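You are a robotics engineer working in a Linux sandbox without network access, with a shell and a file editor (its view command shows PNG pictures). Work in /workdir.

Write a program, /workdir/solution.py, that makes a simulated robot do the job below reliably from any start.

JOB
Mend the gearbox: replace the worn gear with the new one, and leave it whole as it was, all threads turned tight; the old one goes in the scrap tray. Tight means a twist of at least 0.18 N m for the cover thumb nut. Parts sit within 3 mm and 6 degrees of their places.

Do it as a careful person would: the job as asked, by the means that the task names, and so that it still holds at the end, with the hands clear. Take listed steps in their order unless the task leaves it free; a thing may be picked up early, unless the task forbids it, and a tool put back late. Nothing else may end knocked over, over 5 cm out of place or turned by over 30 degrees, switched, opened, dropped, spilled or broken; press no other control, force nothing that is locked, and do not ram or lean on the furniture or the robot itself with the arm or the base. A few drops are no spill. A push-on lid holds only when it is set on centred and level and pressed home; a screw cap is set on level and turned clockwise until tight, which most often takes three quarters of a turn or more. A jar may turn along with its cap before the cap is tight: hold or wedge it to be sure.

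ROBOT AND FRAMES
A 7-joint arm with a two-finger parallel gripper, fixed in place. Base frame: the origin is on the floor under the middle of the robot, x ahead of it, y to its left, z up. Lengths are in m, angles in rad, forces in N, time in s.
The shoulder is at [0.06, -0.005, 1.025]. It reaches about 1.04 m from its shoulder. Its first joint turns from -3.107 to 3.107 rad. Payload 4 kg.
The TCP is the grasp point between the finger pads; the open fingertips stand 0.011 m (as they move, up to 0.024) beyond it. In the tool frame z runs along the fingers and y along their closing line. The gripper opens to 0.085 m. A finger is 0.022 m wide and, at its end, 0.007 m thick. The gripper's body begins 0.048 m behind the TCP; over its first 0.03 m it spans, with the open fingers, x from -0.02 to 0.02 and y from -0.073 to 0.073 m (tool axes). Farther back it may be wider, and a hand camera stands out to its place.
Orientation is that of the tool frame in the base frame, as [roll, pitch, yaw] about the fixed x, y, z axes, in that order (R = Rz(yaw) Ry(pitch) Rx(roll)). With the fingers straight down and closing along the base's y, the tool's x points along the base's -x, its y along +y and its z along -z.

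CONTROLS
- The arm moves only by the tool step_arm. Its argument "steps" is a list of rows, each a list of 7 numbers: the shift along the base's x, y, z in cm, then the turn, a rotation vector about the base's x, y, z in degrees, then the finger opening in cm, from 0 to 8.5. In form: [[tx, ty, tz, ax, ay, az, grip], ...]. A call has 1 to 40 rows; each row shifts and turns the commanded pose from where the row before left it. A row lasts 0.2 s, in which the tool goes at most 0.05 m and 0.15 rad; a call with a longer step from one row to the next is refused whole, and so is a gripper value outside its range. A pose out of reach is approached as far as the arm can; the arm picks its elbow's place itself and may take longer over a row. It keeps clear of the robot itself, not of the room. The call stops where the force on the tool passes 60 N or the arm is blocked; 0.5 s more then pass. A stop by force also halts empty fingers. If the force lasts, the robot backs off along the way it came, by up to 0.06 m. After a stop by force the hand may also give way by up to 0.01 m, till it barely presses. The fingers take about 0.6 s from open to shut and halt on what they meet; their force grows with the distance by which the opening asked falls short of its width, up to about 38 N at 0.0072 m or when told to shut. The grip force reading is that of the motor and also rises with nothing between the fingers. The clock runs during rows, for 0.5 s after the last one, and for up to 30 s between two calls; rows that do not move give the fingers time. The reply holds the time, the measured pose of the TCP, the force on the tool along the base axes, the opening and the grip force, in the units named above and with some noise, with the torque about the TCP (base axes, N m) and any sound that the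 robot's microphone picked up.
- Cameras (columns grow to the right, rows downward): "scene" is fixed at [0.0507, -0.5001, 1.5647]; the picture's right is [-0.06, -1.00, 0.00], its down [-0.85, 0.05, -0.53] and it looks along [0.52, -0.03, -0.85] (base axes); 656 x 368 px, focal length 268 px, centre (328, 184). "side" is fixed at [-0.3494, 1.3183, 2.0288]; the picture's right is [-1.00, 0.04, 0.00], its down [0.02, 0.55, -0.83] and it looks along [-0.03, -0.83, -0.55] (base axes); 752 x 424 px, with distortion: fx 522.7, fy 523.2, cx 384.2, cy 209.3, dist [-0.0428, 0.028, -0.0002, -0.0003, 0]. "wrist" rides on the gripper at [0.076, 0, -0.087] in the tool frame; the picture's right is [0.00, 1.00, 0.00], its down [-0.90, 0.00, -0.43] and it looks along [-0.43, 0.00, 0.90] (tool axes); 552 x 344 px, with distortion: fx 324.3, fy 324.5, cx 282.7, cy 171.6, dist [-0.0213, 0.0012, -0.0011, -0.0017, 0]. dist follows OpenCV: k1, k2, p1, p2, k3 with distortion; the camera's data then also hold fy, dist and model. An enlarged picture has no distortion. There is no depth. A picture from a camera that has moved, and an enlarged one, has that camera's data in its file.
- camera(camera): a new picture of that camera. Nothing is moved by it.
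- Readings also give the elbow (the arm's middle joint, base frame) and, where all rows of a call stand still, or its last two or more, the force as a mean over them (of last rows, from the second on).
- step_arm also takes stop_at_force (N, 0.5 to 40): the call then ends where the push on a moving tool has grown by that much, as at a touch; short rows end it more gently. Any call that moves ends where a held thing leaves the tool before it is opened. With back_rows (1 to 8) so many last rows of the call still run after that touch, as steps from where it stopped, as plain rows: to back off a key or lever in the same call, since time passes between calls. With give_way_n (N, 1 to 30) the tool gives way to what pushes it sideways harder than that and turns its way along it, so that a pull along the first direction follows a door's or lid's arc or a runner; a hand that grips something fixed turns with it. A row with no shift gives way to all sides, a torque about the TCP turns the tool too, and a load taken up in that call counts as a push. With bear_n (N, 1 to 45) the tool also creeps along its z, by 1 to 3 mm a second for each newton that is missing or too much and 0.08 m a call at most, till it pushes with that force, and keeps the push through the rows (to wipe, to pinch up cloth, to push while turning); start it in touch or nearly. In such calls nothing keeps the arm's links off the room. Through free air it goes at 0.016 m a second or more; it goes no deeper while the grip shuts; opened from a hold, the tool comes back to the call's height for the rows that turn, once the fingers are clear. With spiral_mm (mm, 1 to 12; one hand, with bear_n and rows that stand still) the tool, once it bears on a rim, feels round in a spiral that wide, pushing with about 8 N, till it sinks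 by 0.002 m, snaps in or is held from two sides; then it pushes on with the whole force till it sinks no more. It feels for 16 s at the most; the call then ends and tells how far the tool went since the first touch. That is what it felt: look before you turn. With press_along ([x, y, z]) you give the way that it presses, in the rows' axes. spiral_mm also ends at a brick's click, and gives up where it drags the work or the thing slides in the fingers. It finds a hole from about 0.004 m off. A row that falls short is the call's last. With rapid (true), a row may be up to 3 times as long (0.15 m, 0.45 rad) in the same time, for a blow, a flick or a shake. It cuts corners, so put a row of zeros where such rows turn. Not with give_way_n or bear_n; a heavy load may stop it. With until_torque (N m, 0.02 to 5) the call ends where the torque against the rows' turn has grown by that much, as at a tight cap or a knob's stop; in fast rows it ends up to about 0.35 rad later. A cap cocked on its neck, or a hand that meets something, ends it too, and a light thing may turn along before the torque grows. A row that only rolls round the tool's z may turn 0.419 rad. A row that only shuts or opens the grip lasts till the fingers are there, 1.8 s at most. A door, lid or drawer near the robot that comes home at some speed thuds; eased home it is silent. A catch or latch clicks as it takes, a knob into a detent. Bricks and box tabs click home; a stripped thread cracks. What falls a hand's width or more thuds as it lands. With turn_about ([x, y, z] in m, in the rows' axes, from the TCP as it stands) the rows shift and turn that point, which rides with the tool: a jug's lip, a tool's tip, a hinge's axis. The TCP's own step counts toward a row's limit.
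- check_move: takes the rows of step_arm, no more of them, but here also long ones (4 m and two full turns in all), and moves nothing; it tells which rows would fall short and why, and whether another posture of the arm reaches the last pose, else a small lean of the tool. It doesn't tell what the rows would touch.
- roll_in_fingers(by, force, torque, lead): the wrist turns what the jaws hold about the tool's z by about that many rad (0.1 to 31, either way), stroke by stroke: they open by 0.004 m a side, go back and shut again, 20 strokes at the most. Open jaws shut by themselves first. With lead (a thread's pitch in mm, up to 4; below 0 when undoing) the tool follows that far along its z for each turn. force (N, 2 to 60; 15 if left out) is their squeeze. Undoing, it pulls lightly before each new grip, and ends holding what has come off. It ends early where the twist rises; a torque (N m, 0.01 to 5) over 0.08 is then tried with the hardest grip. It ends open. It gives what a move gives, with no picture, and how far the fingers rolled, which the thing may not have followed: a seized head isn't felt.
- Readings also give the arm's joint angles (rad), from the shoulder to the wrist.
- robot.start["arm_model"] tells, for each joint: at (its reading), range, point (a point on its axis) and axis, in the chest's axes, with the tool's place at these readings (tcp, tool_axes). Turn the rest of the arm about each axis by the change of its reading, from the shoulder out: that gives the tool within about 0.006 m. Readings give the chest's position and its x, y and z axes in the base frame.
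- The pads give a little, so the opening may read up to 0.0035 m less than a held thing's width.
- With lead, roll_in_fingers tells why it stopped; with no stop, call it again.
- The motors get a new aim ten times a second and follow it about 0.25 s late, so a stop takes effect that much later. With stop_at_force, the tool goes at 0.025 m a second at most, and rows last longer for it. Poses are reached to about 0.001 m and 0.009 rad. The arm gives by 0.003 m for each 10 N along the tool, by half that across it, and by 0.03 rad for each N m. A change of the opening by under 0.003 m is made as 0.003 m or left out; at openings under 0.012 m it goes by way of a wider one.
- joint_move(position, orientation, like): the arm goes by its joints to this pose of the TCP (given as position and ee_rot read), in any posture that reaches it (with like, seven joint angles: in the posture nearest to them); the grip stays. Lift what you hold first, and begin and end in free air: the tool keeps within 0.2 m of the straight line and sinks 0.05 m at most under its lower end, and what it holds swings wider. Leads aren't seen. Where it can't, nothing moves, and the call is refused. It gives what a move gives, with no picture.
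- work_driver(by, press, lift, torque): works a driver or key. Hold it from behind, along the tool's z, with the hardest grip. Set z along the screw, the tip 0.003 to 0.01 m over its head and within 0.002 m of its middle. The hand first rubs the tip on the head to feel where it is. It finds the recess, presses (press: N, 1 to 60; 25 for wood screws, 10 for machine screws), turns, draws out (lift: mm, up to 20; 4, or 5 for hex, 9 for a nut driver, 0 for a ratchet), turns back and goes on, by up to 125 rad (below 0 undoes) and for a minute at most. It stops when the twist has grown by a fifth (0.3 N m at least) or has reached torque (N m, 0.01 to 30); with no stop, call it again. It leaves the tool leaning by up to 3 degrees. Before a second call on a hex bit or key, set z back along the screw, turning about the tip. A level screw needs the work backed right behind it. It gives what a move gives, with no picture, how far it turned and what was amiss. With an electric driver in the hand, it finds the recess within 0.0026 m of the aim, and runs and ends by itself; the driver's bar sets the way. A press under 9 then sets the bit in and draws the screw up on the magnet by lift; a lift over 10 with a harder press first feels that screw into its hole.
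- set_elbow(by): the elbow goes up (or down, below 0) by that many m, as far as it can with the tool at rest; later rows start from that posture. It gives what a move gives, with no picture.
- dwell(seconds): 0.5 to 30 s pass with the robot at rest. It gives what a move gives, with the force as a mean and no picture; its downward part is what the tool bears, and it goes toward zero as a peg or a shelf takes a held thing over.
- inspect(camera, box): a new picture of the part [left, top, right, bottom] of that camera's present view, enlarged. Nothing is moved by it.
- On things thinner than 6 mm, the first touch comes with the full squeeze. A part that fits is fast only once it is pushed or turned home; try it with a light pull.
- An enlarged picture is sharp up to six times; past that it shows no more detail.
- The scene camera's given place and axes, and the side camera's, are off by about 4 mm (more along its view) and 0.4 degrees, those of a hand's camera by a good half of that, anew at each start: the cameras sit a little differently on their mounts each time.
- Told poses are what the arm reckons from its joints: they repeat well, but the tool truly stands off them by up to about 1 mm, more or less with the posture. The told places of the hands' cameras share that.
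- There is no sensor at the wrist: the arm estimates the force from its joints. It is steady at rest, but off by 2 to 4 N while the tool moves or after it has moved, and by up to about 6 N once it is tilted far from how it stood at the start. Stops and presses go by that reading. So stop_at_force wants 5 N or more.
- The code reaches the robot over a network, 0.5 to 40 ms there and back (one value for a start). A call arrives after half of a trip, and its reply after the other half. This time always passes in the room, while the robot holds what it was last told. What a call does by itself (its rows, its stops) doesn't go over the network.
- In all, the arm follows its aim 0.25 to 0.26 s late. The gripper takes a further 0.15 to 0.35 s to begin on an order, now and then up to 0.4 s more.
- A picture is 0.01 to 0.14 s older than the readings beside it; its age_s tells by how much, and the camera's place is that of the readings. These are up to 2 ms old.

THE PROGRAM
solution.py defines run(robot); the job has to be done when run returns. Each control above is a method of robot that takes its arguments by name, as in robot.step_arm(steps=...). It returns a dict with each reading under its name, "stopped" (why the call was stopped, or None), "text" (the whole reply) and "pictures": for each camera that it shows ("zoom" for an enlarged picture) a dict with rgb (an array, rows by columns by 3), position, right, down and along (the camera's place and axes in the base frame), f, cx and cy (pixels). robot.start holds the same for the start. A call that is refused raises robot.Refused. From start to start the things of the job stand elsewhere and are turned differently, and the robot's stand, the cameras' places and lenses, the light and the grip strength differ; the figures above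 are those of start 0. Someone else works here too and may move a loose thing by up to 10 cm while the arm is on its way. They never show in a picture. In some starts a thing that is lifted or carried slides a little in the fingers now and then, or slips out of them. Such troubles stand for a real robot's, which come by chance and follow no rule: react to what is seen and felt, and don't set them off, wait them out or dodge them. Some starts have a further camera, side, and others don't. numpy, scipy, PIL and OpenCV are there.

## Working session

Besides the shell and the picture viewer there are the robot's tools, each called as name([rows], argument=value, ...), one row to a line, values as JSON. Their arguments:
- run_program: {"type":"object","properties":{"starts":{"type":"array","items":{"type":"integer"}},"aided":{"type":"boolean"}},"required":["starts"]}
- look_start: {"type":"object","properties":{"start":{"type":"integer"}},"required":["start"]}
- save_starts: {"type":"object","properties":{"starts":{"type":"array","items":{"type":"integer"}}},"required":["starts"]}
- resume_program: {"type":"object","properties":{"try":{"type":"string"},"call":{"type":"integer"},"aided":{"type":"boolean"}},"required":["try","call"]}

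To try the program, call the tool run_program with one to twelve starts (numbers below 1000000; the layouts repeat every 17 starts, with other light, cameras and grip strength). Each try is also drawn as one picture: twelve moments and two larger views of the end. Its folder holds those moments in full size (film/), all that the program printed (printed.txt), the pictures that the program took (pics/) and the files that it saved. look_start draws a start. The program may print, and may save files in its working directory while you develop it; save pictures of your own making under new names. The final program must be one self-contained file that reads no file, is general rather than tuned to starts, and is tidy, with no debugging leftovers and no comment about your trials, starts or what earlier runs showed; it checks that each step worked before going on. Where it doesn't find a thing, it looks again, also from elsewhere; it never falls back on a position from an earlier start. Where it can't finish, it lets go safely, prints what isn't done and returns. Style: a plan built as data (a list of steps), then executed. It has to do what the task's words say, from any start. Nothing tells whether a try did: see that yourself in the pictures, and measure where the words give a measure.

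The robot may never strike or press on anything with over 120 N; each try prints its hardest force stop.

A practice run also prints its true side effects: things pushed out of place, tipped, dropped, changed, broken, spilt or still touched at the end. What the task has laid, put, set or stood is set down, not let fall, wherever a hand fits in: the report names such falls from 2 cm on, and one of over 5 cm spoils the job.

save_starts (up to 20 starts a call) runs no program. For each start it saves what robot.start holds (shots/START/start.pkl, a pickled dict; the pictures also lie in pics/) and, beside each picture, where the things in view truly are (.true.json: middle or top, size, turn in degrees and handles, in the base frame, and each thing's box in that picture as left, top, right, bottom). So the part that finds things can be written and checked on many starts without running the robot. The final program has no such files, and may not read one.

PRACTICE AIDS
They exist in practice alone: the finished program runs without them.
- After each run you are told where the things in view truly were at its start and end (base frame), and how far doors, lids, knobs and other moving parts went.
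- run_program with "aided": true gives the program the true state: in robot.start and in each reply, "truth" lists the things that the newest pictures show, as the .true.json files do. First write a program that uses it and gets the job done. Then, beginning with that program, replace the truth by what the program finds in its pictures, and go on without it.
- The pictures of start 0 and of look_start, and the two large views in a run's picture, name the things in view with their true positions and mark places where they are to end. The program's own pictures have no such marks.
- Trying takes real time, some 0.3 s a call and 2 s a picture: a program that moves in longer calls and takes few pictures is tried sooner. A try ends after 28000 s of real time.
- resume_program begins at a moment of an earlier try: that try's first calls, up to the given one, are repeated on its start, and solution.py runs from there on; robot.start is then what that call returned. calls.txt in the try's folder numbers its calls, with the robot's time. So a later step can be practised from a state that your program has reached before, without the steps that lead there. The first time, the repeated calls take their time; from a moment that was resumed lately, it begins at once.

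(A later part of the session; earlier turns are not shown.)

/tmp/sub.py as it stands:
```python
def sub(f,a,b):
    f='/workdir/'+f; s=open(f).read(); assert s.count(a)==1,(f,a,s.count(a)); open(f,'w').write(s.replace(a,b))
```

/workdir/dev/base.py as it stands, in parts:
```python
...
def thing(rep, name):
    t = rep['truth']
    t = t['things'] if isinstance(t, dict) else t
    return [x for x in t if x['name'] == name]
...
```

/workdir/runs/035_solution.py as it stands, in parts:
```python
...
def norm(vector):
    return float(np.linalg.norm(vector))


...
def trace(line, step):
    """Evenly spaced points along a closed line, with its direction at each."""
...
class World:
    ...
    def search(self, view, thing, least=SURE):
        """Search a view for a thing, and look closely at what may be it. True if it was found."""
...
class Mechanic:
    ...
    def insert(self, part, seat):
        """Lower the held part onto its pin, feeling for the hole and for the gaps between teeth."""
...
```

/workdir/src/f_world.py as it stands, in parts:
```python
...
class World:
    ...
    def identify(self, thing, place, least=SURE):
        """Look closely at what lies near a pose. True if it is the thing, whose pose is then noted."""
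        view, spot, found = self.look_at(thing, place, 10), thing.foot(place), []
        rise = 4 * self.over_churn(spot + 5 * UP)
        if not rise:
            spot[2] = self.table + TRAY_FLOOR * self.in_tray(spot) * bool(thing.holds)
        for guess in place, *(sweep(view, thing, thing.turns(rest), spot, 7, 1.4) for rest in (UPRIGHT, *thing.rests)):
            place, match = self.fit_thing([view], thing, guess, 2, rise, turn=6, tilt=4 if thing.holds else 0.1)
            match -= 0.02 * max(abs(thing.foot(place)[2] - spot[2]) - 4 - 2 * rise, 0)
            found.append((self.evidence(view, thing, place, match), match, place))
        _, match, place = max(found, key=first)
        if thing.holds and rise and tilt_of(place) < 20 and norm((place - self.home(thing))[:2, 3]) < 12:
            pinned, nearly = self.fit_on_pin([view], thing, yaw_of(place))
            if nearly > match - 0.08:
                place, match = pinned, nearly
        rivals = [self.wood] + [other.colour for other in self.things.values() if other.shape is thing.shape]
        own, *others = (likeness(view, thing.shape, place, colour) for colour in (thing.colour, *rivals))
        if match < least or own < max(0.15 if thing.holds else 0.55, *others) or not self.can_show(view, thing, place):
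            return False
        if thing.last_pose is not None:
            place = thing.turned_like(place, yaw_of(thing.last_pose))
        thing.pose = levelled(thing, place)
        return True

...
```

```bash
cd /workdir; cat > /tmp/likes.py <<'E'
import re,glob,collections,numpy as np
D=collections.defaultdict(list)
for f in sorted(glob.glob('runs/*/trace.txt')):
    for l in open(f):
        m=re.search(r'identify ([a-z ]+?)( [\d.]+)? True .* like (\[.*?\]|[\d.]+) (\[.*?\])',l)
        if not m: continue
        lk=m.group(3)
        own=float(lk) if lk[0]!='[' else eval(lk)
        e=re.search(r'est-true \[(.*?)\]',l)
        err=np.linalg.norm([float(x) for x in e.group(1).split()]) if e else None
        D[(m.group(1), 'n/a' if err is None else 'real' if err<9 else 'false')].append((own,f.split('/')[1]))
for k in sorted(D):
    v=D[k]
    print(k,len(v), sorted([x for x,_ in v if not isinstance(x,list)])[:12], [x for x,_ in v if isinstance(x,list)][:6])
E
python3 /tmp/likes.py; grep -l "identify cover" runs/*/trace.txt; grep -h "identify cover" runs/*/trace.txt | cut -c1-220 | head
```

```text
('cap', 'false') 28 [0.18, 0.2, 0.2, 0.21, 0.22, 0.24, 0.28, 0.29, 0.29, 0.29, 0.3, 0.3] [[0.08, 0.23, 0.01, 0.23], [0.11, 0.19, 0.0, 0.19], [0.08, 0.22, 0.0, 0.22], [0.11, 0.23, 0.0, 0.23], [0.1, 0.21, 0.0, 0.21]]
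('cap', 'real') 28 [0.89] [[0.12, 0.86, 0.12, 0.86], [0.11, 0.88, 0.11, 0.88], [0.11, 0.9, 0.11, 0.9], [0.1, 0.91, 0.1, 0.91], [0.11, 0.94, 0.11, 0.94], [0.06, 0.84, 0.06, 0.84]]
('collar', 'real') 1 [] [[0.25, 0.97, 0.28, 0.97]]
('cover', 'real') 7 [] [[0.0, 0.96, 0.0, 0.96], [0.01, 0.89, 0.01, 0.89], [0.01, 0.98, 0.01, 0.98], [0.0, 0.8, 0.0, 0.8], [0.0, 0.83, 0.0, 0.83], [0.01, 0.88, 0.01, 0.88]]
('crank', 'false') 2 [] [[0.93, 0.58, 0.12, 0.58], [0.58, 0.76, 0.57, 0.76]]
('crank', 'real') 3 [0.83] [[0.55, 0.77, 0.55, 0.77], [0.97, 0.56, 0.35, 0.56]]
('front thumb nut', 'false') 1 [0.49] []
('front thumb nut', 'real') 15 [0.66, 0.67, 0.75, 0.78, 0.8, 0.8, 0.81, 0.82, 0.91, 0.96, 0.96] [[0.89, 0.15, 0.89, 0.89], [0.78, 0.3, 0.78, 0.78], [0.95, 0.11, 0.95, 0.95], [0.92, 0.18, 0.92, 0.92]]
('green gear', 'real') 1 [0.96] []
('left thumb nut', 'n/a') 1 [] [[0.81, 0.31, 0.81, 0.81]]
('left thumb nut', 'real') 19 [0.72, 0.87, 0.87, 0.88, 0.88, 0.89, 0.92, 0.92, 0.93, 0.93, 0.93, 0.93] [[0.9, 0.13, 0.9, 0.9], [0.78, 0.34, 0.78, 0.78], [0.96, 0.08, 0.96, 0.96]]
('new gear', 'real') 54 [0.9, 0.94, 0.94, 0.94, 0.95, 0.95, 0.95, 0.96, 0.96, 0.96, 0.96, 0.97] [[0.98, 0.11, 0.98, 0.16], [0.97, 0.15, 0.97, 0.17], [0.98, 0.11, 0.98, 0.28], [0.96, 0.11, 0.96, 0.14], [0.93, 0.17, 0.93, 0.18], [0.99, 0.11, 0.99, 0.17]]
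('pinion', 'false') 13 [0.24, 0.3, 0.31, 0.31, 0.31, 0.32, 0.32, 0.32, 0.32, 0.32, 0.33, 0.33] []
('scrap tray', 'false') 1 [0.74] []
('scrap tray', 'real') 51 [0.69, 0.72, 0.74, 0.78, 0.82, 0.86, 0.86, 0.87, 0.88, 0.88, 0.89, 0.89] [[0.9, 0.17, 0.14, 0.9], [0.94, 0.14, 0.12, 0.94], [0.88, 0.15, 0.07, 0.88], [0.86, 0.14, 0.08, 0.86], [0.85, 0.12, 0.16, 0.85], [0.94, 0.13, 0.13, 0.94]]
('spares tray', 'n/a') 52 [0.74, 0.76, 0.76, 0.76, 0.76, 0.76, 0.78, 0.78, 0.8, 0.8, 0.8, 0.8] [[0.85, 0.0, 0.85, 0.3], [0.85, 0.0, 0.85, 0.24], [0.75, 0.0, 0.75, 0.46], [0.71, 0.0, 0.71, 0.25], [0.81, 0.01, 0.81, 0.31], [0.74, 0.01, 0.74, 0.35]]
('worn gear', 'false') 8 [0.37, 0.44, 0.72, 0.76, 0.81, 0.82, 0.84, 0.87] []
('worn gear', 'real') 9 [0.92, 0.95, 0.95, 0.95, 0.96, 0.97, 0.97, 0.98] [[0.88, 0.61, 0.09, 0.88]]
runs/023_start105/trace.txt
runs/023_start110/trace.txt
runs/024_start115/trace.txt
runs/024_start117/trace.txt
runs/024_start120/trace.txt
runs/024_start124/trace.txt
runs/024_start127/trace.txt
 193  460.3   identify cover 0.6 True [0.79, 0.5, 0.26, 0.82, 0.83] like [0.0, 0.96, 0.0, 0.96] [-188.3   47.3   -0.5] yaw 105.8 tilt 0.0 | est-true [-0.3 -0.5 -0.3] dyaw -0.4 true tilt 0 (0.5s)
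 195  470.1   identify cover 0.6 True [0.33, 0.43, 0.88, 0.37, 0.4, 0.46, 0.89, 0.89] like [0.01, 0.89, 0.01, 0.89] [-302.8   91.2    0.1] yaw -15.7 tilt 0.0 | est-true [ 0.9 -0.8  1.4] dyaw -0.1 true tilt 0 (0.3s)
 108  318.2   identify cover 0.6 False [0.41, 0.56, 0.42, 0.46, 0.59, 0.47, 0.78] like [0.19, 0.98, 0.01, 0.98] [  3.3   1.  134.1] yaw 0.3 tilt 0.6 | est-true [  4.2   1.3 -13.2] dyaw 0.3 true tilt 0 (0.7s)
 109  318.2   identify cover 0.6 False [0.37, 0.37] like [1.0, 0.98, 0.06, 0.98] [-31.3  63.4 110.9] yaw 89.8 tilt 0.6 | est-true [-29.2  70.7 -36.4] dyaw 89.9 true tilt 0 (0.4s)
 110  318.2   identify cover 0.6 False [0.45, 0.42] like [0.87, 0.0, 0.85, 0.0] [ 84.6 -21.3 134. ] yaw 92.0 tilt 0.5 | est-true [ 86.6 -13.9 -13.3] dyaw 92.0 true tilt 0 (0.4s)
 113  325.3   identify cover 0.6 True [0.48, 0.43, 0.4, 0.78, 0.53, 0.82, 0.82, 0.81] like [0.01, 0.98, 0.01, 0.98] [  0.   -0.  148.2] yaw 0.2 tilt 0.0 | est-true [0.8 0.1 0.9] dyaw 0.3 true tilt 0 (0.7s)
 208  485.7   identify cover 0.6 True [0.91, 0.24, 0.42, 0.42, 0.46, 0.41, 0.89, 0.9] like [0.0, 0.8, 0.0, 0.8] [-226.3   96.3    0.2] yaw -1.0 tilt 0.0 | est-true [ 1.1 -1.   0.9] dyaw -0.2 true tilt 0 (0.4s)
 109  325.7   identify cover 0.6 True [0.34, 0.94, 0.51, 0.4, 0.31, 0.91, 0.9] like [0.0, 0.83, 0.0, 0.83] [-183.3   73.9    1.1] yaw 19.7 tilt 0.0 | est-true [-0.4  0.3  1.9] dyaw -0.2 true tilt 0 (0.5s)
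 107  332.0   identify cover 0.6 True [0.56, 0.52, 0.53, 0.42, 0.4, 0.38, 0.37, 0.37] like [0.01, 0.88, 0.01, 0.88] [  0.2   0.2 148.5] yaw 0.8 tilt 0.0 | est-true [-0.1  0.3  1. ] dyaw 0.5 true tilt 0 (1.7s)
 106  306.1   identify cover 0.6 True [0.38, 0.6, 0.42, 0.42, 0.35, 0.6, 0.61, 0.87] like [0.13, 0.91, 0.05, 0.91] [  0.1   0.7 148.3] yaw 0.2 tilt 0.0 | est-true [ 0.5 -0.2  0.7] dyaw 0.3 true tilt 0 (0.4s)
```

```bash
cd /workdir; cat dev/t_search.py; ls shots | head -50; ls view | head; cat dev/build.sh
```

```text
"""t_search.py 'glob' [s|i] [name]: ranks of the true pose in recorded searches; verdicts on recorded identify pictures"""
import sys; sys.path.insert(0,'/workdir/dev')
from replay import *
SRC = sorted(f[:-3] for f in os.listdir('/workdir/src') if f.endswith('.py'))
N=load_src(*SRC); globals().update({k:v for k,v in N.items() if k not in('run','replay')})
NAMES={'cap':'cap','crank':'red churn','collar':'collar','cover':'gear cover','pinion':'pinion','green gear':'green','worn gear':'worn','new gear':'new gear','left nut':'nut','front nut':'nut','scrap tray':'icream scrap','spares tray':'spares'}
def setup(start,c):
    class Rb: pass
    rb=Rb(); rb.start=start; arm=Arm(rb); w=World(rb,arm); arm.tool,arm.opening,w.mount,w.crank_turn=c['tool'],c['opening'],c['mount'],c['crank_turn']
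    for k,p in c['poses'].items(): w.things[k].pose=p
    w.map_middle,w.top,w.bare,w.blocked=c['maps']
    if c['held']: w.held,w.in_hand=w.things[c['held'][0]],c['in_hand']
    pic=with_rgb({'pictures':{'zoom':c['pic'][0]}})['pictures']['zoom']; cam=arm.tool@w.mount
    f=c['pic'][1]
    if f is None:
        whole=View(w.lenses['wrist'],cam); f=whole.f*FINEST/whole.scale(apply(c['guess'],w.things[c['name']].middle))
    v=View(pic,cam,[(fingers(round(arm.opening)),arm.tool)],f); w.look_at=lambda *a: v
    return w,v
def wood(start,cases):
    c=[c for c in cases if c['kind']=='search'][0]
    if c.get('wood') is not None: return c['wood']
    w,v=setup(start,c); w.map_table([v]); return w.wood
def truth(w,c):
    t=w.things[c['name']]; known=[apply(o.pose,o.middle) for o in w.standing(t) if o.shape is t.shape and 'nut' in c['name']]
    xs=[(np.array(x.get('centre',x.get('top')))*1000,x.get('tilt',0) or 0) for x in c['truth'] if NAMES[c['name']] in x['name']]
    return [x for x in xs if all(norm(x[0]-k)>6 for k in known)]
def err(t,place,tr):
    if not tr: return 999,0
    tilt=tilt_of(place)
    return min((norm(apply(place,t.middle)-p),min(abs(tilt-a),abs(tilt+a-180)) if t.name=='collar' else abs(tilt-a)) for p,a in tr)
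if __name__=='__main__':
  kind={'s':'search','i':'identify'}[sys.argv[2]]; only=sys.argv[3] if len(sys.argv)>3 else ''; tot=good=0; V=os.environ.get('V')
  for f in sorted(glob.glob(f'/workdir/runs/{sys.argv[1]}/searches.pkl')):
    start,cases=pickle.load(open(f,'rb')); wd=wood(start,cases); seen=[]
    for c in cases:
        if c['kind']!=kind or only not in c['name'] or (not only and c['name'] in ('scrap tray','spares tray','new gear') and c['n']<30): continue
        key=(c['name'],*np.round(c['tool'][:3,3]/8),*(np.round(c['guess'][:3,3]/8) if kind=='identify' else ()))
        if key in seen: continue
        seen.append(key); w,v=setup(start,c); w.wood=wd; t=w.things[c['name']]; tr=truth(w,c); t0=time.time()
        where=f"{c['run'][2:].replace('_start','/')} {c['n']} {c['name']} "+(f"{apply(inv(w.churn.pose),tr[0][0]).round()} t{tr[0][1]}" if tr else '-')
        vis=bool(tr) and bool(v.shows(v.project(tr[0][0]),12)) and not v.hidden(tr[0][0][None]+t.middle[2]*UP*.5,w.bodies(t),0)[0]
        if kind=='search':
            if not vis: continue
            E=[err(t,p,tr) for p in w.candidates(v,t)]; rank=next((i for i,e in enumerate(E) if e[0]<8),-1); ok=0<=rank<3
            msg=f'rank {rank} {np.round(E[rank]) if rank>=0 else ""} {time.time()-t0:.0f}s'; show=rank!=0
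        else:
            t.pose=None; r=w.identify(t,c['guess']); near=err(t,c['guess'],tr)[0]<9
            e=err(t,t.pose,tr) if r else None; ok=(e[0]<5 and e[1]<10) if r else not near
            msg=f'{r} was {c["ok"]} near {near} {np.round(e,1) if r else ""}'; show=not ok
        tot+=1; good+=ok
        if show or V: print(where,msg,flush=True)
  print(good,'of',tot)
0
1
10
11
12
13
14
15
16
2
3
4
5
6
7
8
9
a.png
b.png
sc0.png
sc1.png
sc2.png
#!/bin/bash
# build.sh [extra files...] : concatenates src and extras into solution.py
cd /workdir; cat src/*.py "$@" > solution.py; python -m py_compile solution.py && wc -l solution.py; rm -rf __pycache__
```

```bash
cd /workdir; cat runs/033_start1043/printed.txt | tail -30; ls runs/033_start1043; tail -30 runs/032_start1043/printed.txt; grep -v "   step" runs/035_start1043/trace.txt | cut -c1-200 | tail -70
```

```text
{'position': [0.4273, -0.487, 0.9574], 'ee_rot': [-3.141, -0.007, -0.789], 'opening': 0.0207, 'contact_force': [-0.2, 0.0, 0.5], 'text': "clock: 736.9\nposition: [0.4273, -0.487, 0.9574]\nee_rot: [-3.141, -0.007, -0.789]\ncontact_force: [-0.2, 0.0, 0.5]\nwrist_torque: [-0.08, 0.03, 0.1]\nopening: 0.0207\nfinger_force: 40.5\njoint angles: [-0.595, 0.873, 0.838, 0.981, -0.611, 1.496, 0.475]\nelbow: [0.325, -0.1889, 1.2919]\njoints allow a turn about the tool's z of: [3.665, -2.967]\nchest position: [0.0002, -0.0, 1.0249]\nchest axes: [[1.0, 0.0, 0.0], [0.0, 1.0, 0.0], [0.0, 0.0, 1.0]]\nstopped in row 7: the force on the tool changed by as much as was asked; the commanded pose now lies on the row's line, as far along as the tool got"}
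{'name': 'ice cream churn', 'centre': [0.424, -0.441, 0.827], 'yaw': -135.0, 'tilt': 0, 'foot_top_z': [0.748, 0.906]}
{'name': 'brass drive pinion', 'centre': [0.427, -0.486, 0.897], 'yaw': -125.0, 'tilt': 1, 'foot_top_z': [0.862, 0.932]}
{'name': 'red churn crank', 'centre': [0.447, -0.457, 0.932], 'yaw': -125.0, 'tilt': 7, 'foot_top_z': [0.906, 0.959]}
{'name': 'black crank cap', 'centre': [0.427, -0.487, 0.938], 'yaw': -135.0, 'tilt': 0, 'foot_top_z': [0.93, 0.946]}
calls.txt
film
film.png
pics
printed.txt
solution.py
Done: lift off the collar
Done: unscrew the front thumb nut
Done: unscrew the left thumb nut
Done: lift off the cover
Done: take out the pinion
Done: take out the green gear
Done: lay the worn gear in the scrap tray
Done: fit the new gear
Done: fit the green gear
Done: fit the pinion
Done: fit the cover
left thumb nut: tight at 0.62 N m
Done: screw the left thumb nut tight
front thumb nut: tight at 0.60 N m
Done: screw the front thumb nut tight
Done: fit the collar
Done: fit the crank
cap: it is not where it was put
cap: the fingers missed it
cap: it does not stay where it is seen
cap: the fingers missed it
cap: it does not stay where it is seen
cap: it does not stay where it is seen
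cap: it does not stay where it is seen
cap: there is no way to take it
cap: it does not stay where it is seen
cap: it does not stay where it is seen
cap: it does not stay where it is seen
cap: the fingers missed it
Stopped: the cap did not get there in 12 tries. Not done: press on the cap; true up the crank; check the scrap tray; check the gearbox.
 104  176.6   identify cap 0.6 False [0.25, 0.13, 0.21, 0.14, 0.43, 0.33, 0.39, 0.35] like [0.12, 0.9, 0.09, 0.9] [251.2 -38.3  11.4] yaw -73.0 tilt 90.0 | est-true [428.1  22.4   3.4] dyaw -0.3 true 
 105  176.6   identify cap 0.6 False [0.36, 0.39, 0.55, 0.35] like [0.14, 0.94, 0.1, 0.94] [321.6 -29.6  11.4] yaw 107.1 tilt 89.9 | est-true [498.5  31.1   3.4] dyaw 0.3 true tilt 0 (0.5s)
 106  176.6   identify cap 0.6 False [0.37, 0.32, 0.54, 0.35] like [0.13, 0.97, 0.11, 0.97] [268.7 -28.5  11.4] yaw 73.5 tilt 90.0 | est-true [445.6  16.1   3.4] dyaw 0.2 true tilt 0 (0.4s)
 106  176.6   search cap 0.6 False [] (4.2s)
 109  182.9   identify cap 0.6 False [0.67, 0.41, 0.4, 0.37, 0.39, 0.23, 0.31, 0.23] like [0.09, 0.8, 0.07, 0.8] [250.9 -38.5  11.4] yaw 113.2 tilt 90.0 | est-true [427.8  22.2   3.4] dyaw -0.4 true t
 110  182.9   identify cap 0.6 False [0.39, 0.24, 0.35, 0.23] like [0.13, 0.74, 0.1, 0.74] [303.1 -30.6  11.5] yaw -109.3 tilt 90.1 | est-true [484.3  30.1   3.4] dyaw 0.2 true tilt 0 (0.6s)
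 111  182.9   identify cap 0.6 False [0.38, 0.3, 0.36, 0.3] like [0.03, 0.21, 0.0, 0.21] [-292.4  -21.7   11.5] yaw -96.9 tilt 90.0 | est-true [-113.3   39.2    3.4] dyaw 0.3 true tilt 0 (0.7s)
 111  182.9   search cap 0.6 False [] (5.0s)
 114  191.4   identify cap 0.5 False [0.5, 0.52, 0.4, 0.26, 0.27, 0.32, 0.26] like [0.31, 0.71, 0.26, 0.71] [-496.6  -34.7    1. ] yaw 135.1 tilt 0.1 | est-true [-317.5   17.9    1.3] dyaw 0.0 true ti
 114  191.4   search cap 0.5 False [] (1.1s)
 116  195.6   fit_churn True [0.83] [ 424.3 -440.8  748. ] yaw -135.19 | est-true [-0.3  0.   0.1] dyaw -0.2 true tilt 0 (0.3s)
 117  195.6   identify cap 0.5 False [0.35, 0.47, 0.54, 0.51, 0.37, 0.25, 0.38, 0.17] like [0.08, 0.76, 0.1, 0.76] [244.5 -34.5  11.5] yaw -121.0 tilt 90.0 | est-true [423.6  26.8   3.5] dyaw -0.2 tru
 118  195.6   identify cap 0.5 True [0.4, 0.39, 0.61, 0.33] like [0.08, 0.22, 0.0, 0.22] [-269.2  -15.8   14.6] yaw -89.7 tilt 90.9 | est-true [-89.9  45.4   6.4] dyaw 0.2 true tilt 0 (0.6s)
 118  195.6   search cap 0.5 True [] (3.2s)
 118  195.6 find cap
 121  201.5   identify cap 0.6 False [0.45, 0.43, 0.45, 0.39, 0.25, 0.26, 0.3, 0.23] like [0.36, 0.65, 0.38, 0.65] [-75.3   7.4 153. ] yaw 135.2 tilt 0.1 | est-true [103.8  60.4 153.3] dyaw -0.0 true 
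 122  201.5   identify cap 0.6 False [0.24, 0.21, 0.35, 0.15] like [0.25, 0.82, 0.2, 0.82] [-243.8 -194.9   17.6] yaw -44.8 tilt 180.0 | est-true [ -64.7 -142.     1.3] dyaw 0.0 true tilt 0 (0.7s)
 123  201.5   identify cap 0.6 False [0.2, 0.26, 0.23, 0.2] like [0.17, 0.69, 0.09, 0.69] [-45.6   3.3 138.6] yaw -44.8 tilt 179.9 | est-true [133.5  56.3 122.3] dyaw -0.0 true tilt 0 (0.7s)
 123  201.5   search cap 0.6 False [] (3.6s)
 125  208.0   fit_churn True [0.85] [ 424.  -440.9  748. ] yaw -135.19 | est-true [-0.1 -0.1  0.1] dyaw -0.2 true tilt 0 (0.2s)
 126  208.0   identify cap 0.6 False [0.78, 0.62, 0.55, 0.53, 0.36, 0.33, 0.4, 0.35] like [0.09, 0.9, 0.11, 0.9] [252.  -30.   17.6] yaw -44.8 tilt 179.9 | est-true [431.4  22.8   1.3] dyaw -0.0 true 
 127  208.0   identify cap 0.6 False [0.3, 0.34, 0.39, 0.32] like [0.11, 0.91, 0.08, 0.91] [238.9 -32.2   1. ] yaw 135.2 tilt 0.1 | est-true [418.2  20.6   1.3] dyaw -0.0 true tilt 0 (0.6s)
 128  208.0   identify cap 0.6 False [0.58, 0.31, 0.58, 0.31] like [0.12, 0.21, 0.01, 0.21] [-303.9  -15.2   11.4] yaw 88.1 tilt 89.9 | est-true [-124.6   45.9    3.4] dyaw 0.2 true tilt 0 (0.6s)
 128  208.0   search cap 0.6 False [] (3.6s)
 131  214.5   identify cap 0.6 False [0.42, 0.42, 0.38, 0.47, 0.21, 0.2, 0.31, 0.25] like [0.31, 0.84, 0.31, 0.84] [-499.3  -11.6   17.6] yaw -44.8 tilt 180.0 | est-true [-319.9   41.3    1.3] dyaw -0
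 132  214.5   identify cap 0.6 False [0.17, 0.13, 0.21, 0.14] like [0.33, 0.6, 0.33, 0.6] [-473.6 -196.3   11.5] yaw 101.7 tilt 90.0 | est-true [-285.9 -143.5    3.5] dyaw -0.4 true tilt 0 (0.7s)
 133  214.5   identify cap 0.6 False [0.17, 0.18, 0.32, 0.26] like [0.35, 0.72, 0.31, 0.72] [-503.8  -60.9    1. ] yaw 135.2 tilt 0.0 | est-true [-324.5   -8.1    1.3] dyaw -0.0 true tilt 0 (0.6s)
 133  214.5   search cap 0.6 False [] (3.3s)
 136  221.5   identify cap 0.6 False [0.31, 0.26, 0.43, 0.12, 0.45, 0.32, 0.49, 0.24] like [0.1, 0.96, 0.1, 0.96] [249.9 -37.2  11.4] yaw -72.4 tilt 90.0 | est-true [427.   23.6   3.4] dyaw -0.2 true 
 137  221.5   identify cap 0.6 False [0.42, 0.37, 0.5, 0.38] like [0.14, 0.91, 0.09, 0.91] [321.7 -29.   11.4] yaw 106.7 tilt 89.9 | est-true [498.9  31.9   3.4] dyaw -0.2 true tilt 0 (0.6s)
 138  221.5   identify cap 0.6 False [0.5, 0.25, 0.53, 0.3] like [0.11, 0.92, 0.1, 0.92] [327.  -25.2  11.4] yaw 116.3 tilt 90.0 | est-true [504.2  35.6   3.4] dyaw 0.5 true tilt 0 (0.6s)
 138  221.5   search cap 0.6 False [] (4.5s)
 141  228.7   identify cap 0.6 False [0.42, 0.53, 0.57, 0.52, 0.42, 0.37, 0.41, 0.35] like [0.13, 0.82, 0.08, 0.82] [292.6 -30.6  11.5] yaw -79.6 tilt 90.0 | est-true [471.9  30.5   3.4] dyaw -0.2 tru
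 142  228.7   identify cap 0.6 False [0.35, 0.27, 0.34, 0.25] like [0.08, 0.77, 0.07, 0.77] [248.7 -40.1  11.4] yaw -77.2 tilt 90.0 | est-true [425.8  20.7   3.4] dyaw 0.5 true tilt 0 (0.8s)
 143  228.7   identify cap 0.6 False [0.3, 0.24, 0.4, 0.23] like [0.04, 0.19, 0.0, 0.19] [-304.9  -20.6   11.5] yaw 73.3 tilt 90.0 | est-true [-123.5   40.2    3.5] dyaw 0.4 true tilt 0 (0.8s)
 143  228.7   search cap 0.6 False [] (4.6s)
 145  236.8   search cap 0.5 False [] (0.4s)
 147  240.2   fit_churn True [0.83] [ 424.1 -440.6  748. ] yaw -135.12 | est-true [-0.4 -0.2  0.1] dyaw -0.1 true tilt 0 (0.2s)
 148  240.2   identify cap 0.5 False [0.66, 0.39, 0.55, 0.5, 0.4, 0.3, 0.38, 0.2] like [0.08, 0.75, 0.1, 0.75] [246.  -35.8  11.4] yaw -80.0 tilt 90.0 | est-true [425.2  25.    3.4] dyaw 0.5 true tilt
 149  240.2   identify cap 0.5 True [0.57, 0.37, 0.55, 0.37] like [0.11, 0.23, 0.0, 0.23] [-305.3  -15.9   12. ] yaw -95.5 tilt 92.8 | est-true [-125.9   44.9    3.6] dyaw 0.4 true tilt 0 (0.6s)
 149  240.2   search cap 0.5 True [] (2.9s)
 149  240.2 find cap
 152  245.3   identify cap 0.6 False [0.37, 0.65, 0.33, 0.32, 0.31, 0.27] like [0.02, 0.75, 0.09, 0.75] [-81.1  10.9 163.5] yaw 76.2 tilt 90.1 | est-true [ 96.   55.3 155.4] dyaw 0.4 true tilt 0 (0.8s
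 153  245.3   identify cap 0.6 False [0.24, 0.21, 0.26, 0.19] like [0.06, 0.77, 0.12, 0.77] [-58.1   2.9 122. ] yaw 135.1 tilt 0.1 | est-true [121.1  55.4 122.3] dyaw -0.0 true tilt 0 (0.6s)
 153  245.3   search cap 0.6 False [] (2.1s)
 155  249.8   fit_churn True [0.84] [ 424.1 -441.   748. ] yaw -135.13 | est-true [-0.1  0.1  0.1] dyaw -0.1 true tilt 0 (0.2s)
 156  249.8   identify cap 0.6 False [0.7, 0.59, 0.56, 0.55, 0.36, 0.31, 0.4, 0.29] like [0.09, 0.89, 0.08, 0.89] [246.3 -38.2  11.4] yaw -111.2 tilt 90.0 | est-true [427.8  22.6   3.4] dyaw 0.4 true 
 157  249.8   identify cap 0.6 False [0.3, 0.28, 0.37, 0.26] like [0.12, 0.83, 0.1, 0.83] [319.6 -17.1  17.6] yaw -44.9 tilt 179.9 | est-true [499.   35.7   1.3] dyaw 0.0 true tilt 0 (0.5s)
 158  249.8   identify cap 0.6 False [0.35, 0.3, 0.41, 0.33] like [0.13, 0.73, 0.13, 0.73] [ -58.4 -189.7   11.5] yaw 152.0 tilt 90.0 | est-true [ 128.2 -141.     3.5] dyaw -0.1 true tilt 0 (0.5s)
 158  249.8   search cap 0.6 False [] (3.7s)
 161  256.4   identify cap 0.6 False [0.41, 0.48, 0.44, 0.26, 0.35, 0.2, 0.33, 0.26] like [0.33, 0.78, 0.32, 0.78] [-496.5   -3.7   11.5] yaw -92.4 tilt 89.9 | est-true [-317.1   40.8    3.5] dyaw 0.5
 162  256.4   identify cap 0.6 False [0.23, 0.18, 0.33, 0.24] like [0.35, 0.66, 0.35, 0.66] [-499.1  -61.5   17.6] yaw -44.9 tilt 179.9 | est-true [-319.7   -8.7    1.3] dyaw 0.0 true tilt 0 (0.6s)
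 163  256.4   identify cap 0.6 False [0.25, 0.18, 0.32, 0.21] like [0.34, 0.6, 0.34, 0.6] [-504.2  -68.6   11.5] yaw -76.6 tilt 90.1 | est-true [-326.9   -7.7    3.5] dyaw 0.1 true tilt 0 (0.7s)
 163  256.4   search cap 0.6 False [] (3.2s)
 167  264.5   identify cap 0.6 False [0.22, 0.29, 0.3, 0.28, 0.37, 0.36, 0.37, 0.35] like [0.1, 0.96, 0.09, 0.96] [246.2 -39.4  11.4] yaw 93.9 tilt 90.0 | est-true [423.3  21.4   3.4] dyaw 0.0 true ti
 168  264.5   identify cap 0.6 False [0.28, 0.27, 0.55, 0.29] like [0.1, 0.87, 0.09, 0.87] [326.3 -19.3  17.6] yaw -44.9 tilt 180.0 | est-true [505.7  33.5   1.3] dyaw -0.0 true tilt 0 (0.6s)
 169  264.5   identify cap 0.6 False [0.54, 0.35, 0.56, 0.31] like [0.1, 0.94, 0.1, 0.94] [335.8 -23.1  11.4] yaw -76.6 tilt 90.0 | est-true [513.   37.7   3.4] dyaw 0.3 true tilt 0 (0.6s)
 169  264.5   search cap 0.6 False [] (4.2s)
 172  270.7   identify cap 0.6 False [0.62, 0.7, 0.65, 0.61, 0.36, 0.3, 0.36, 0.27] like [0.08, 0.82, 0.08, 0.82] [249.5 -39.1  11.4] yaw -73.8 tilt 90.0 | est-true [426.7  21.7   3.4] dyaw -0.2 true 
 173  270.7   identify cap 0.6 False [0.28, 0.23, 0.43, 0.29] like [0.13, 0.82, 0.09, 0.82] [303.4 -23.5   1. ] yaw 135.1 tilt 0.0 | est-true [482.8  29.3   1.3] dyaw 0.0 true tilt 0 (0.6s)
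 174  270.7   identify cap 0.6 False [0.27, 0.28, 0.36, 0.35] like [0.14, 0.62, 0.14, 0.62] [285.6 -28.6   1. ] yaw 135.1 tilt 0.1 | est-true [465.   24.2   1.3] dyaw -0.0 true tilt 0 (0.6s)
 174  270.7   search cap 0.6 False [] (4.4s)
 178  278.6   identify cap 0.5 False [0.57, 0.38, 0.51, 0.4, 0.3, 0.28, 0.37, 0.33] like [0.17, 0.8, 0.12, 0.8] [-287.6 -196.6   17.6] yaw -44.9 tilt 180.0 | est-true [-108.2 -143.8    1.3] dyaw 0.0 t
 179  278.6   identify cap 0.5 False [0.29, 0.3, 0.37, 0.35] like [0.17, 0.84, 0.13, 0.84] [-302.3 -191.7    1. ] yaw 135.1 tilt 0.1 | est-true [-122.9 -138.9    1.3] dyaw -0.0 true tilt 0 (0.6s)
 180  278.6   identify cap 0.5 False [0.35, 0.26, 0.41, 0.32] like [0.18, 0.85, 0.16, 0.85] [-305.6 -193.7   11.5] yaw -5.3 tilt 90.0 | est-true [-118.2 -143.     3.5] dyaw 0.1 true tilt 0 (0.5s)
 180  278.6   search cap 0.5 False [] (2.7s)
 182  283.6   fit_churn True [0.83] [ 423.8 -441.2  748. ] yaw -135.19 | est-true [0.3 0.  0.1] dyaw -0.2 true tilt 0 (0.2s)
 183  283.6   identify cap 0.5 False [0.16, 0.2, 0.51, 0.5, 0.4, 0.36, 0.4, 0.32] like [0.09, 0.81, 0.09, 0.81] [248.7 -39.6  11.5] yaw -72.9 tilt 90.0 | est-true [426.3  21.4   3.5] dyaw 0.0 true til
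 184  283.6   identify cap 0.5 True [0.49, 0.32, 0.58, 0.34] like [0.1, 0.21, 0.0, 0.21] [-319.5  -15.1   14.5] yaw -90.1 tilt 90.7 | est-true [-139.6   46.1    6.5] dyaw -0.2 true tilt 0 (0.6s)
 184  283.6   search cap 0.5 True [] (2.6s)
```

```bash
cd /workdir; python3 - <<'E'
import sys; sys.path.insert(0,'/tmp')
from sub import sub
sub('src/f_world.py', "own < max(0.15 if thing.holds else 0.55, *others)", "own < max(0.35 if thing.holds else 0.55, *others)")
E
cat src/a_head.py src/e_arm.py
```

```text
"""Mend the churn gearbox: strip it, swap the worn gear for the new one and build it up again.

Every part is found by fitting its shape to the edges in the hand camera's pictures.
Lengths are in mm and angles in degrees, except where the robot is called.
"""
import math
from contextlib import suppress
from dataclasses import dataclass, replace
from functools import cached_property, lru_cache
from operator import itemgetter

import cv2
import numpy as np
from scipy.spatial import ConvexHull
from scipy.spatial.transform import Rotation


class Trouble(Exception):
    """A step did not work out."""


class Missing(Trouble):
    """A thing is nowhere to be seen."""


first, second = itemgetter(0), itemgetter(1)


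# ---------------------------------------------------------------- poses (4 x 4 matrices)

UP = np.array([0.0, 0.0, 1.0])
inv = np.linalg.inv


def pose(at=(0, 0, 0), turn=(0, 0, 0)):
    """A pose from a position and a rotation vector."""
    T = np.eye(4)
    T[:3, :3] = cv2.Rodrigues(np.radians(np.array(turn, float)))[0]
    T[:3, 3] = at
    return T


def shift(x=0.0, y=0.0, z=0.0):
    return pose((x, y, z))


def spin(angle):
    return pose(turn=(0, 0, angle))


def upright(at, yaw):
    return pose(at, (0, 0, yaw))


def apply(T, points):
    return np.asarray(points, float) @ T[:3, :3].T + T[:3, 3]


def about(point, turn):
    """The motion that turns space about a point."""
    return pose(point, turn) @ pose(-np.asarray(point, float))


def turn_of(T):
    return Rotation.from_matrix(T[:3, :3]).as_rotvec(degrees=True)


def bearing(vector):
    return math.degrees(math.atan2(vector[1], vector[0]))


def heading(angle):
    return np.array([math.cos(math.radians(angle)), math.sin(math.radians(angle)), 0.0])


def yaw_of(T):
    return bearing(T[:3, 0])


def tilt_of(T):
    return math.degrees(math.acos(np.clip(T[2, 2], -1, 1)))


def wrap(angle, period=360.0):
    return (angle + period / 2) % period - period / 2


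def norm(vector):
    return float(np.linalg.norm(vector))


def grid(*axes):
    """Every combination of the given values, one per row."""
    return np.stack(np.meshgrid(*axes, indexing='ij'), -1).reshape(-1, len(axes))


# ---------------------------------------------------------------- the arm

FLIP = np.diag([-1.0, 1.0, -1.0, 1.0])      # between the tool's frame and an upright one
UPPER_ARM, FOREARM, HAND = 420.8, 314.3, 309.5
REACH = 722                                 # of the wrist, with the elbow still bent
TWIST = 135                                 # how far the last joint is turned from its middle
PIVOT = 18                                  # from the TCP to what the fingers hold
GIVE = 0.6                                  # mm that the arm gives for each N of push
ROW_TIME, ROW_TURN, ROW_ROLL = 0.2, 7.6, 22.6


def lean_of(tool):
    """The rotation vector by which a tool leans from straight down."""
    axis = np.cross(UP, -tool[:3, 2])
    return axis / max(norm(axis), 1e-9) * tilt_of(tool @ FLIP)


def angle_between(a, b):
    return np.degrees(np.arctan2(np.linalg.norm(np.cross(a, b), axis=-1), (a * b).sum(-1)))


class Arm:
    """Gathers rows with to(), circle() and jaws(), and sends them with go()."""

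    def __init__(self, robot):
        self.robot, self.rows, self.grip = robot, [], 85.0
        self.snapped = False                # whether a snap has been heard since the last pop
        joints = 1000 * np.array(robot.start['arm_model']['point'])
        self.shoulder = 1000 * np.array(robot.start['chest position']) + (*joints[0, :2], joints[1, 2])
        self.note(robot.start)
        self.halt()

    def note(self, reply):
        self.tool = pose(1000 * np.array(reply['position']))
        self.tool[:3, :3] = Rotation.from_euler('xyz', reply['ee_rot']).as_matrix()
        self.opening = 1000 * reply['opening']
        self.force, self.torque = np.array(reply['contact_force']), np.array(reply['wrist_torque'])
        self.last_joint, heard = math.degrees(reply['joint angles'][-1]), str(reply.get('heard'))
        if 'snap' in heard or 'pop' in heard:
            self.snapped = heard.rfind('snap') > heard.rfind('pop')

    def halt(self):
        """Let further rows start from where the tool is."""
        self.rows, self.aim = [], self.tool
        self.twist = self.last_joint + wrap(self.posture(self.tool)[0] - self.last_joint)

    def posture(self, tools):
        """For tool poses: the twist of the last joint, the wrist's bend and its distance from the shoulder."""
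        along = tools[..., :3, 2]
        wrist = tools[..., :3, 3] - HAND * along - self.shoulder
        span, level = np.linalg.norm(wrist, axis=-1), np.linalg.norm(wrist[..., :2], axis=-1)
        rise = (np.arctan2(wrist[..., 2], level)
                - np.arccos(np.clip((FOREARM ** 2 + span ** 2 - UPPER_ARM ** 2) / (2 * FOREARM * span), -1, 1)))
        forearm = wrist * (1, 1, 0) * (np.cos(rise) / level)[..., None] + np.sin(rise)[..., None] * UP
        hinge = np.cross(along, forearm)
        twist = np.arctan2(-(hinge * tools[..., :3, 0]).sum(-1), (hinge * tools[..., :3, 1]).sum(-1))
        return np.degrees(twist), angle_between(forearm, along), span

    def shortfall(self, tools):
        """By how many degrees tool poses would have to lean towards the shoulder to be in reach."""
        inward = self.shoulder - tools[..., :3, 3] - PIVOT * tools[..., :3, 2]
        far, length = np.linalg.norm(inward, axis=-1), HAND + PIVOT
        allowed = np.degrees(np.arccos(np.clip((far ** 2 + length ** 2 - REACH ** 2) / (2 * far * length), -1, 1)))
        return np.maximum(angle_between(-tools[..., :3, 2], inward) - allowed, 0)

    def within_reach(self, tool):
        pivot = apply(tool, PIVOT * UP)
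        axis = np.cross(self.shoulder - pivot, tool[:3, 2])
        return about(pivot, axis / norm(axis) * self.shortfall(tool)) @ tool

    def facing(self, point, twist=0.0, lean=0.0):
        """The tool at a point with its camera on the far side, then twisted, and leant to point outward."""
        return upright(point, bearing(point - self.shoulder) + 180) @ pose(turn=(0, lean, 0)) @ spin(twist) @ FLIP

    def add_row(self, tool):
        move, turn = np.round(tool[:3, 3] - self.aim[:3, 3], 1), np.round(turn_of(tool @ inv(self.aim)), 1)
        self.aim = pose(move) @ about(self.aim[:3, 3], turn) @ self.aim
        self.twist += wrap(self.posture(self.aim)[0] - self.twist)
        self.rows.append([*(move / 10).tolist(), *turn.tolist(), round(self.grip / 10, 2)])

    def to(self, target, speed=200.0):
        """Add a straight way to a pose. The hand turns the way round that its last joint allows."""
        ends = self.aim, target
        points, leans = [T[:3, 3] for T in ends], [lean_of(T) for T in ends]
        yaws = [yaw_of(pose(turn=-lean) @ T @ FLIP) for T, lean in zip(ends, leans)]
        needed = (self.posture(target)[0] - self.twist
                  + wrap(bearing(points[1] - self.shoulder) - bearing(points[0] - self.shoulder)))
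        swing = needed + wrap(yaws[1] - yaws[0] - needed)
        count = math.ceil(max(norm(points[1] - points[0]) / (ROW_TIME * speed),
                              math.hypot(swing, norm(leans[1] - leans[0])) / ROW_TURN, 1))
        for share in np.arange(1, count + 1) / count:
            self.add_row(self.within_reach(
                pose(points[0] + share * (points[1] - points[0]), leans[0] + share * (leans[1] - leans[0]))
                @ spin(yaws[0] + share * swing) @ FLIP))
        return self

    def rise(self, height, speed=200.0):
        return self.to(shift(z=height) @ self.aim, speed)

    def circle(self, point, angle, rise=0.0):
        """Add a turn about the upright line through a point, counter-clockwise from above."""
        start = self.aim
        rolls_only = norm((point - start[:3, 3])[:2]) < 0.2 and norm(lean_of(start)) < 0.2
        count = max(1, math.ceil(abs(angle) / (ROW_ROLL if rolls_only else ROW_TURN)))
        for share in np.arange(1, count + 1) / count:
            self.add_row(shift(z=share * rise) @ about(point, share * angle * UP) @ start)
        return self

    def jaws(self, opening):
        self.grip = min(float(opening), 85.0)
        return self.wait(1)

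    def wait(self, rows):
        self.rows += [[0.0] * 6 + [round(self.grip / 10, 2)]] * rows
        return self

    def go(self, **options):
        """Send the rows. True if a stop that the options ask for ended them."""
        rows, self.rows = self.rows, []
        for start in range(0, len(rows), 40):
            try:
                reply = self.robot.step_arm(steps=rows[start:start + 40], **options)
            except self.robot.Refused as refusal:
                self.halt()
                raise Trouble(f'the robot refused a move ({refusal})')
            self.note(reply)
            if reply['stopped']:
                self.halt()
                if not options or 'left the tool' in reply['stopped']:
                    raise Trouble(reply['stopped'])
                return True
        return False

    def press(self):
        """Press straight down, ever harder until something snaps in, then ease off again."""
        for force in 24, 34, 45:
            if not self.snapped:
                self.wait(8).go(bear_n=force, press_along=[0, 0, -1])
        for _ in range(5):
            if self.force[2] > 4:
                self.halt()
                self.rise(GIVE * self.force[2], 25).go()
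        self.halt()

    def arrive(self):
        """Send the rows, which lead through free air, and see that the tool gets to their end."""
        target = self.aim
        for _ in range(3):
            self.go()
            off = inv(target) @ self.tool
            if norm(off[:3, 3]) < 2 and norm(turn_of(off)) < 1.5:
                return
            self.halt()
            self.to(target, 100)
        self.halt()
        raise Trouble('the arm fell short')

    def lower(self, target, near):
        """Come straight down to a pose, slowly from near mm over it, until the hand touches or is a little beyond.

        Gives the height over the pose at which it ended.
        """
        def height():
            return self.tool[2, 3] - target[2, 3]

        if height() > near + 2 and self.to(shift(z=near) @ target, 25).go(stop_at_force=10):
            return height()
        self.halt()
        self.to(shift(z=height() - 2) @ target, 10).to(shift(z=-4) @ target, 10).go(stop_at_force=5)
        return height()
```

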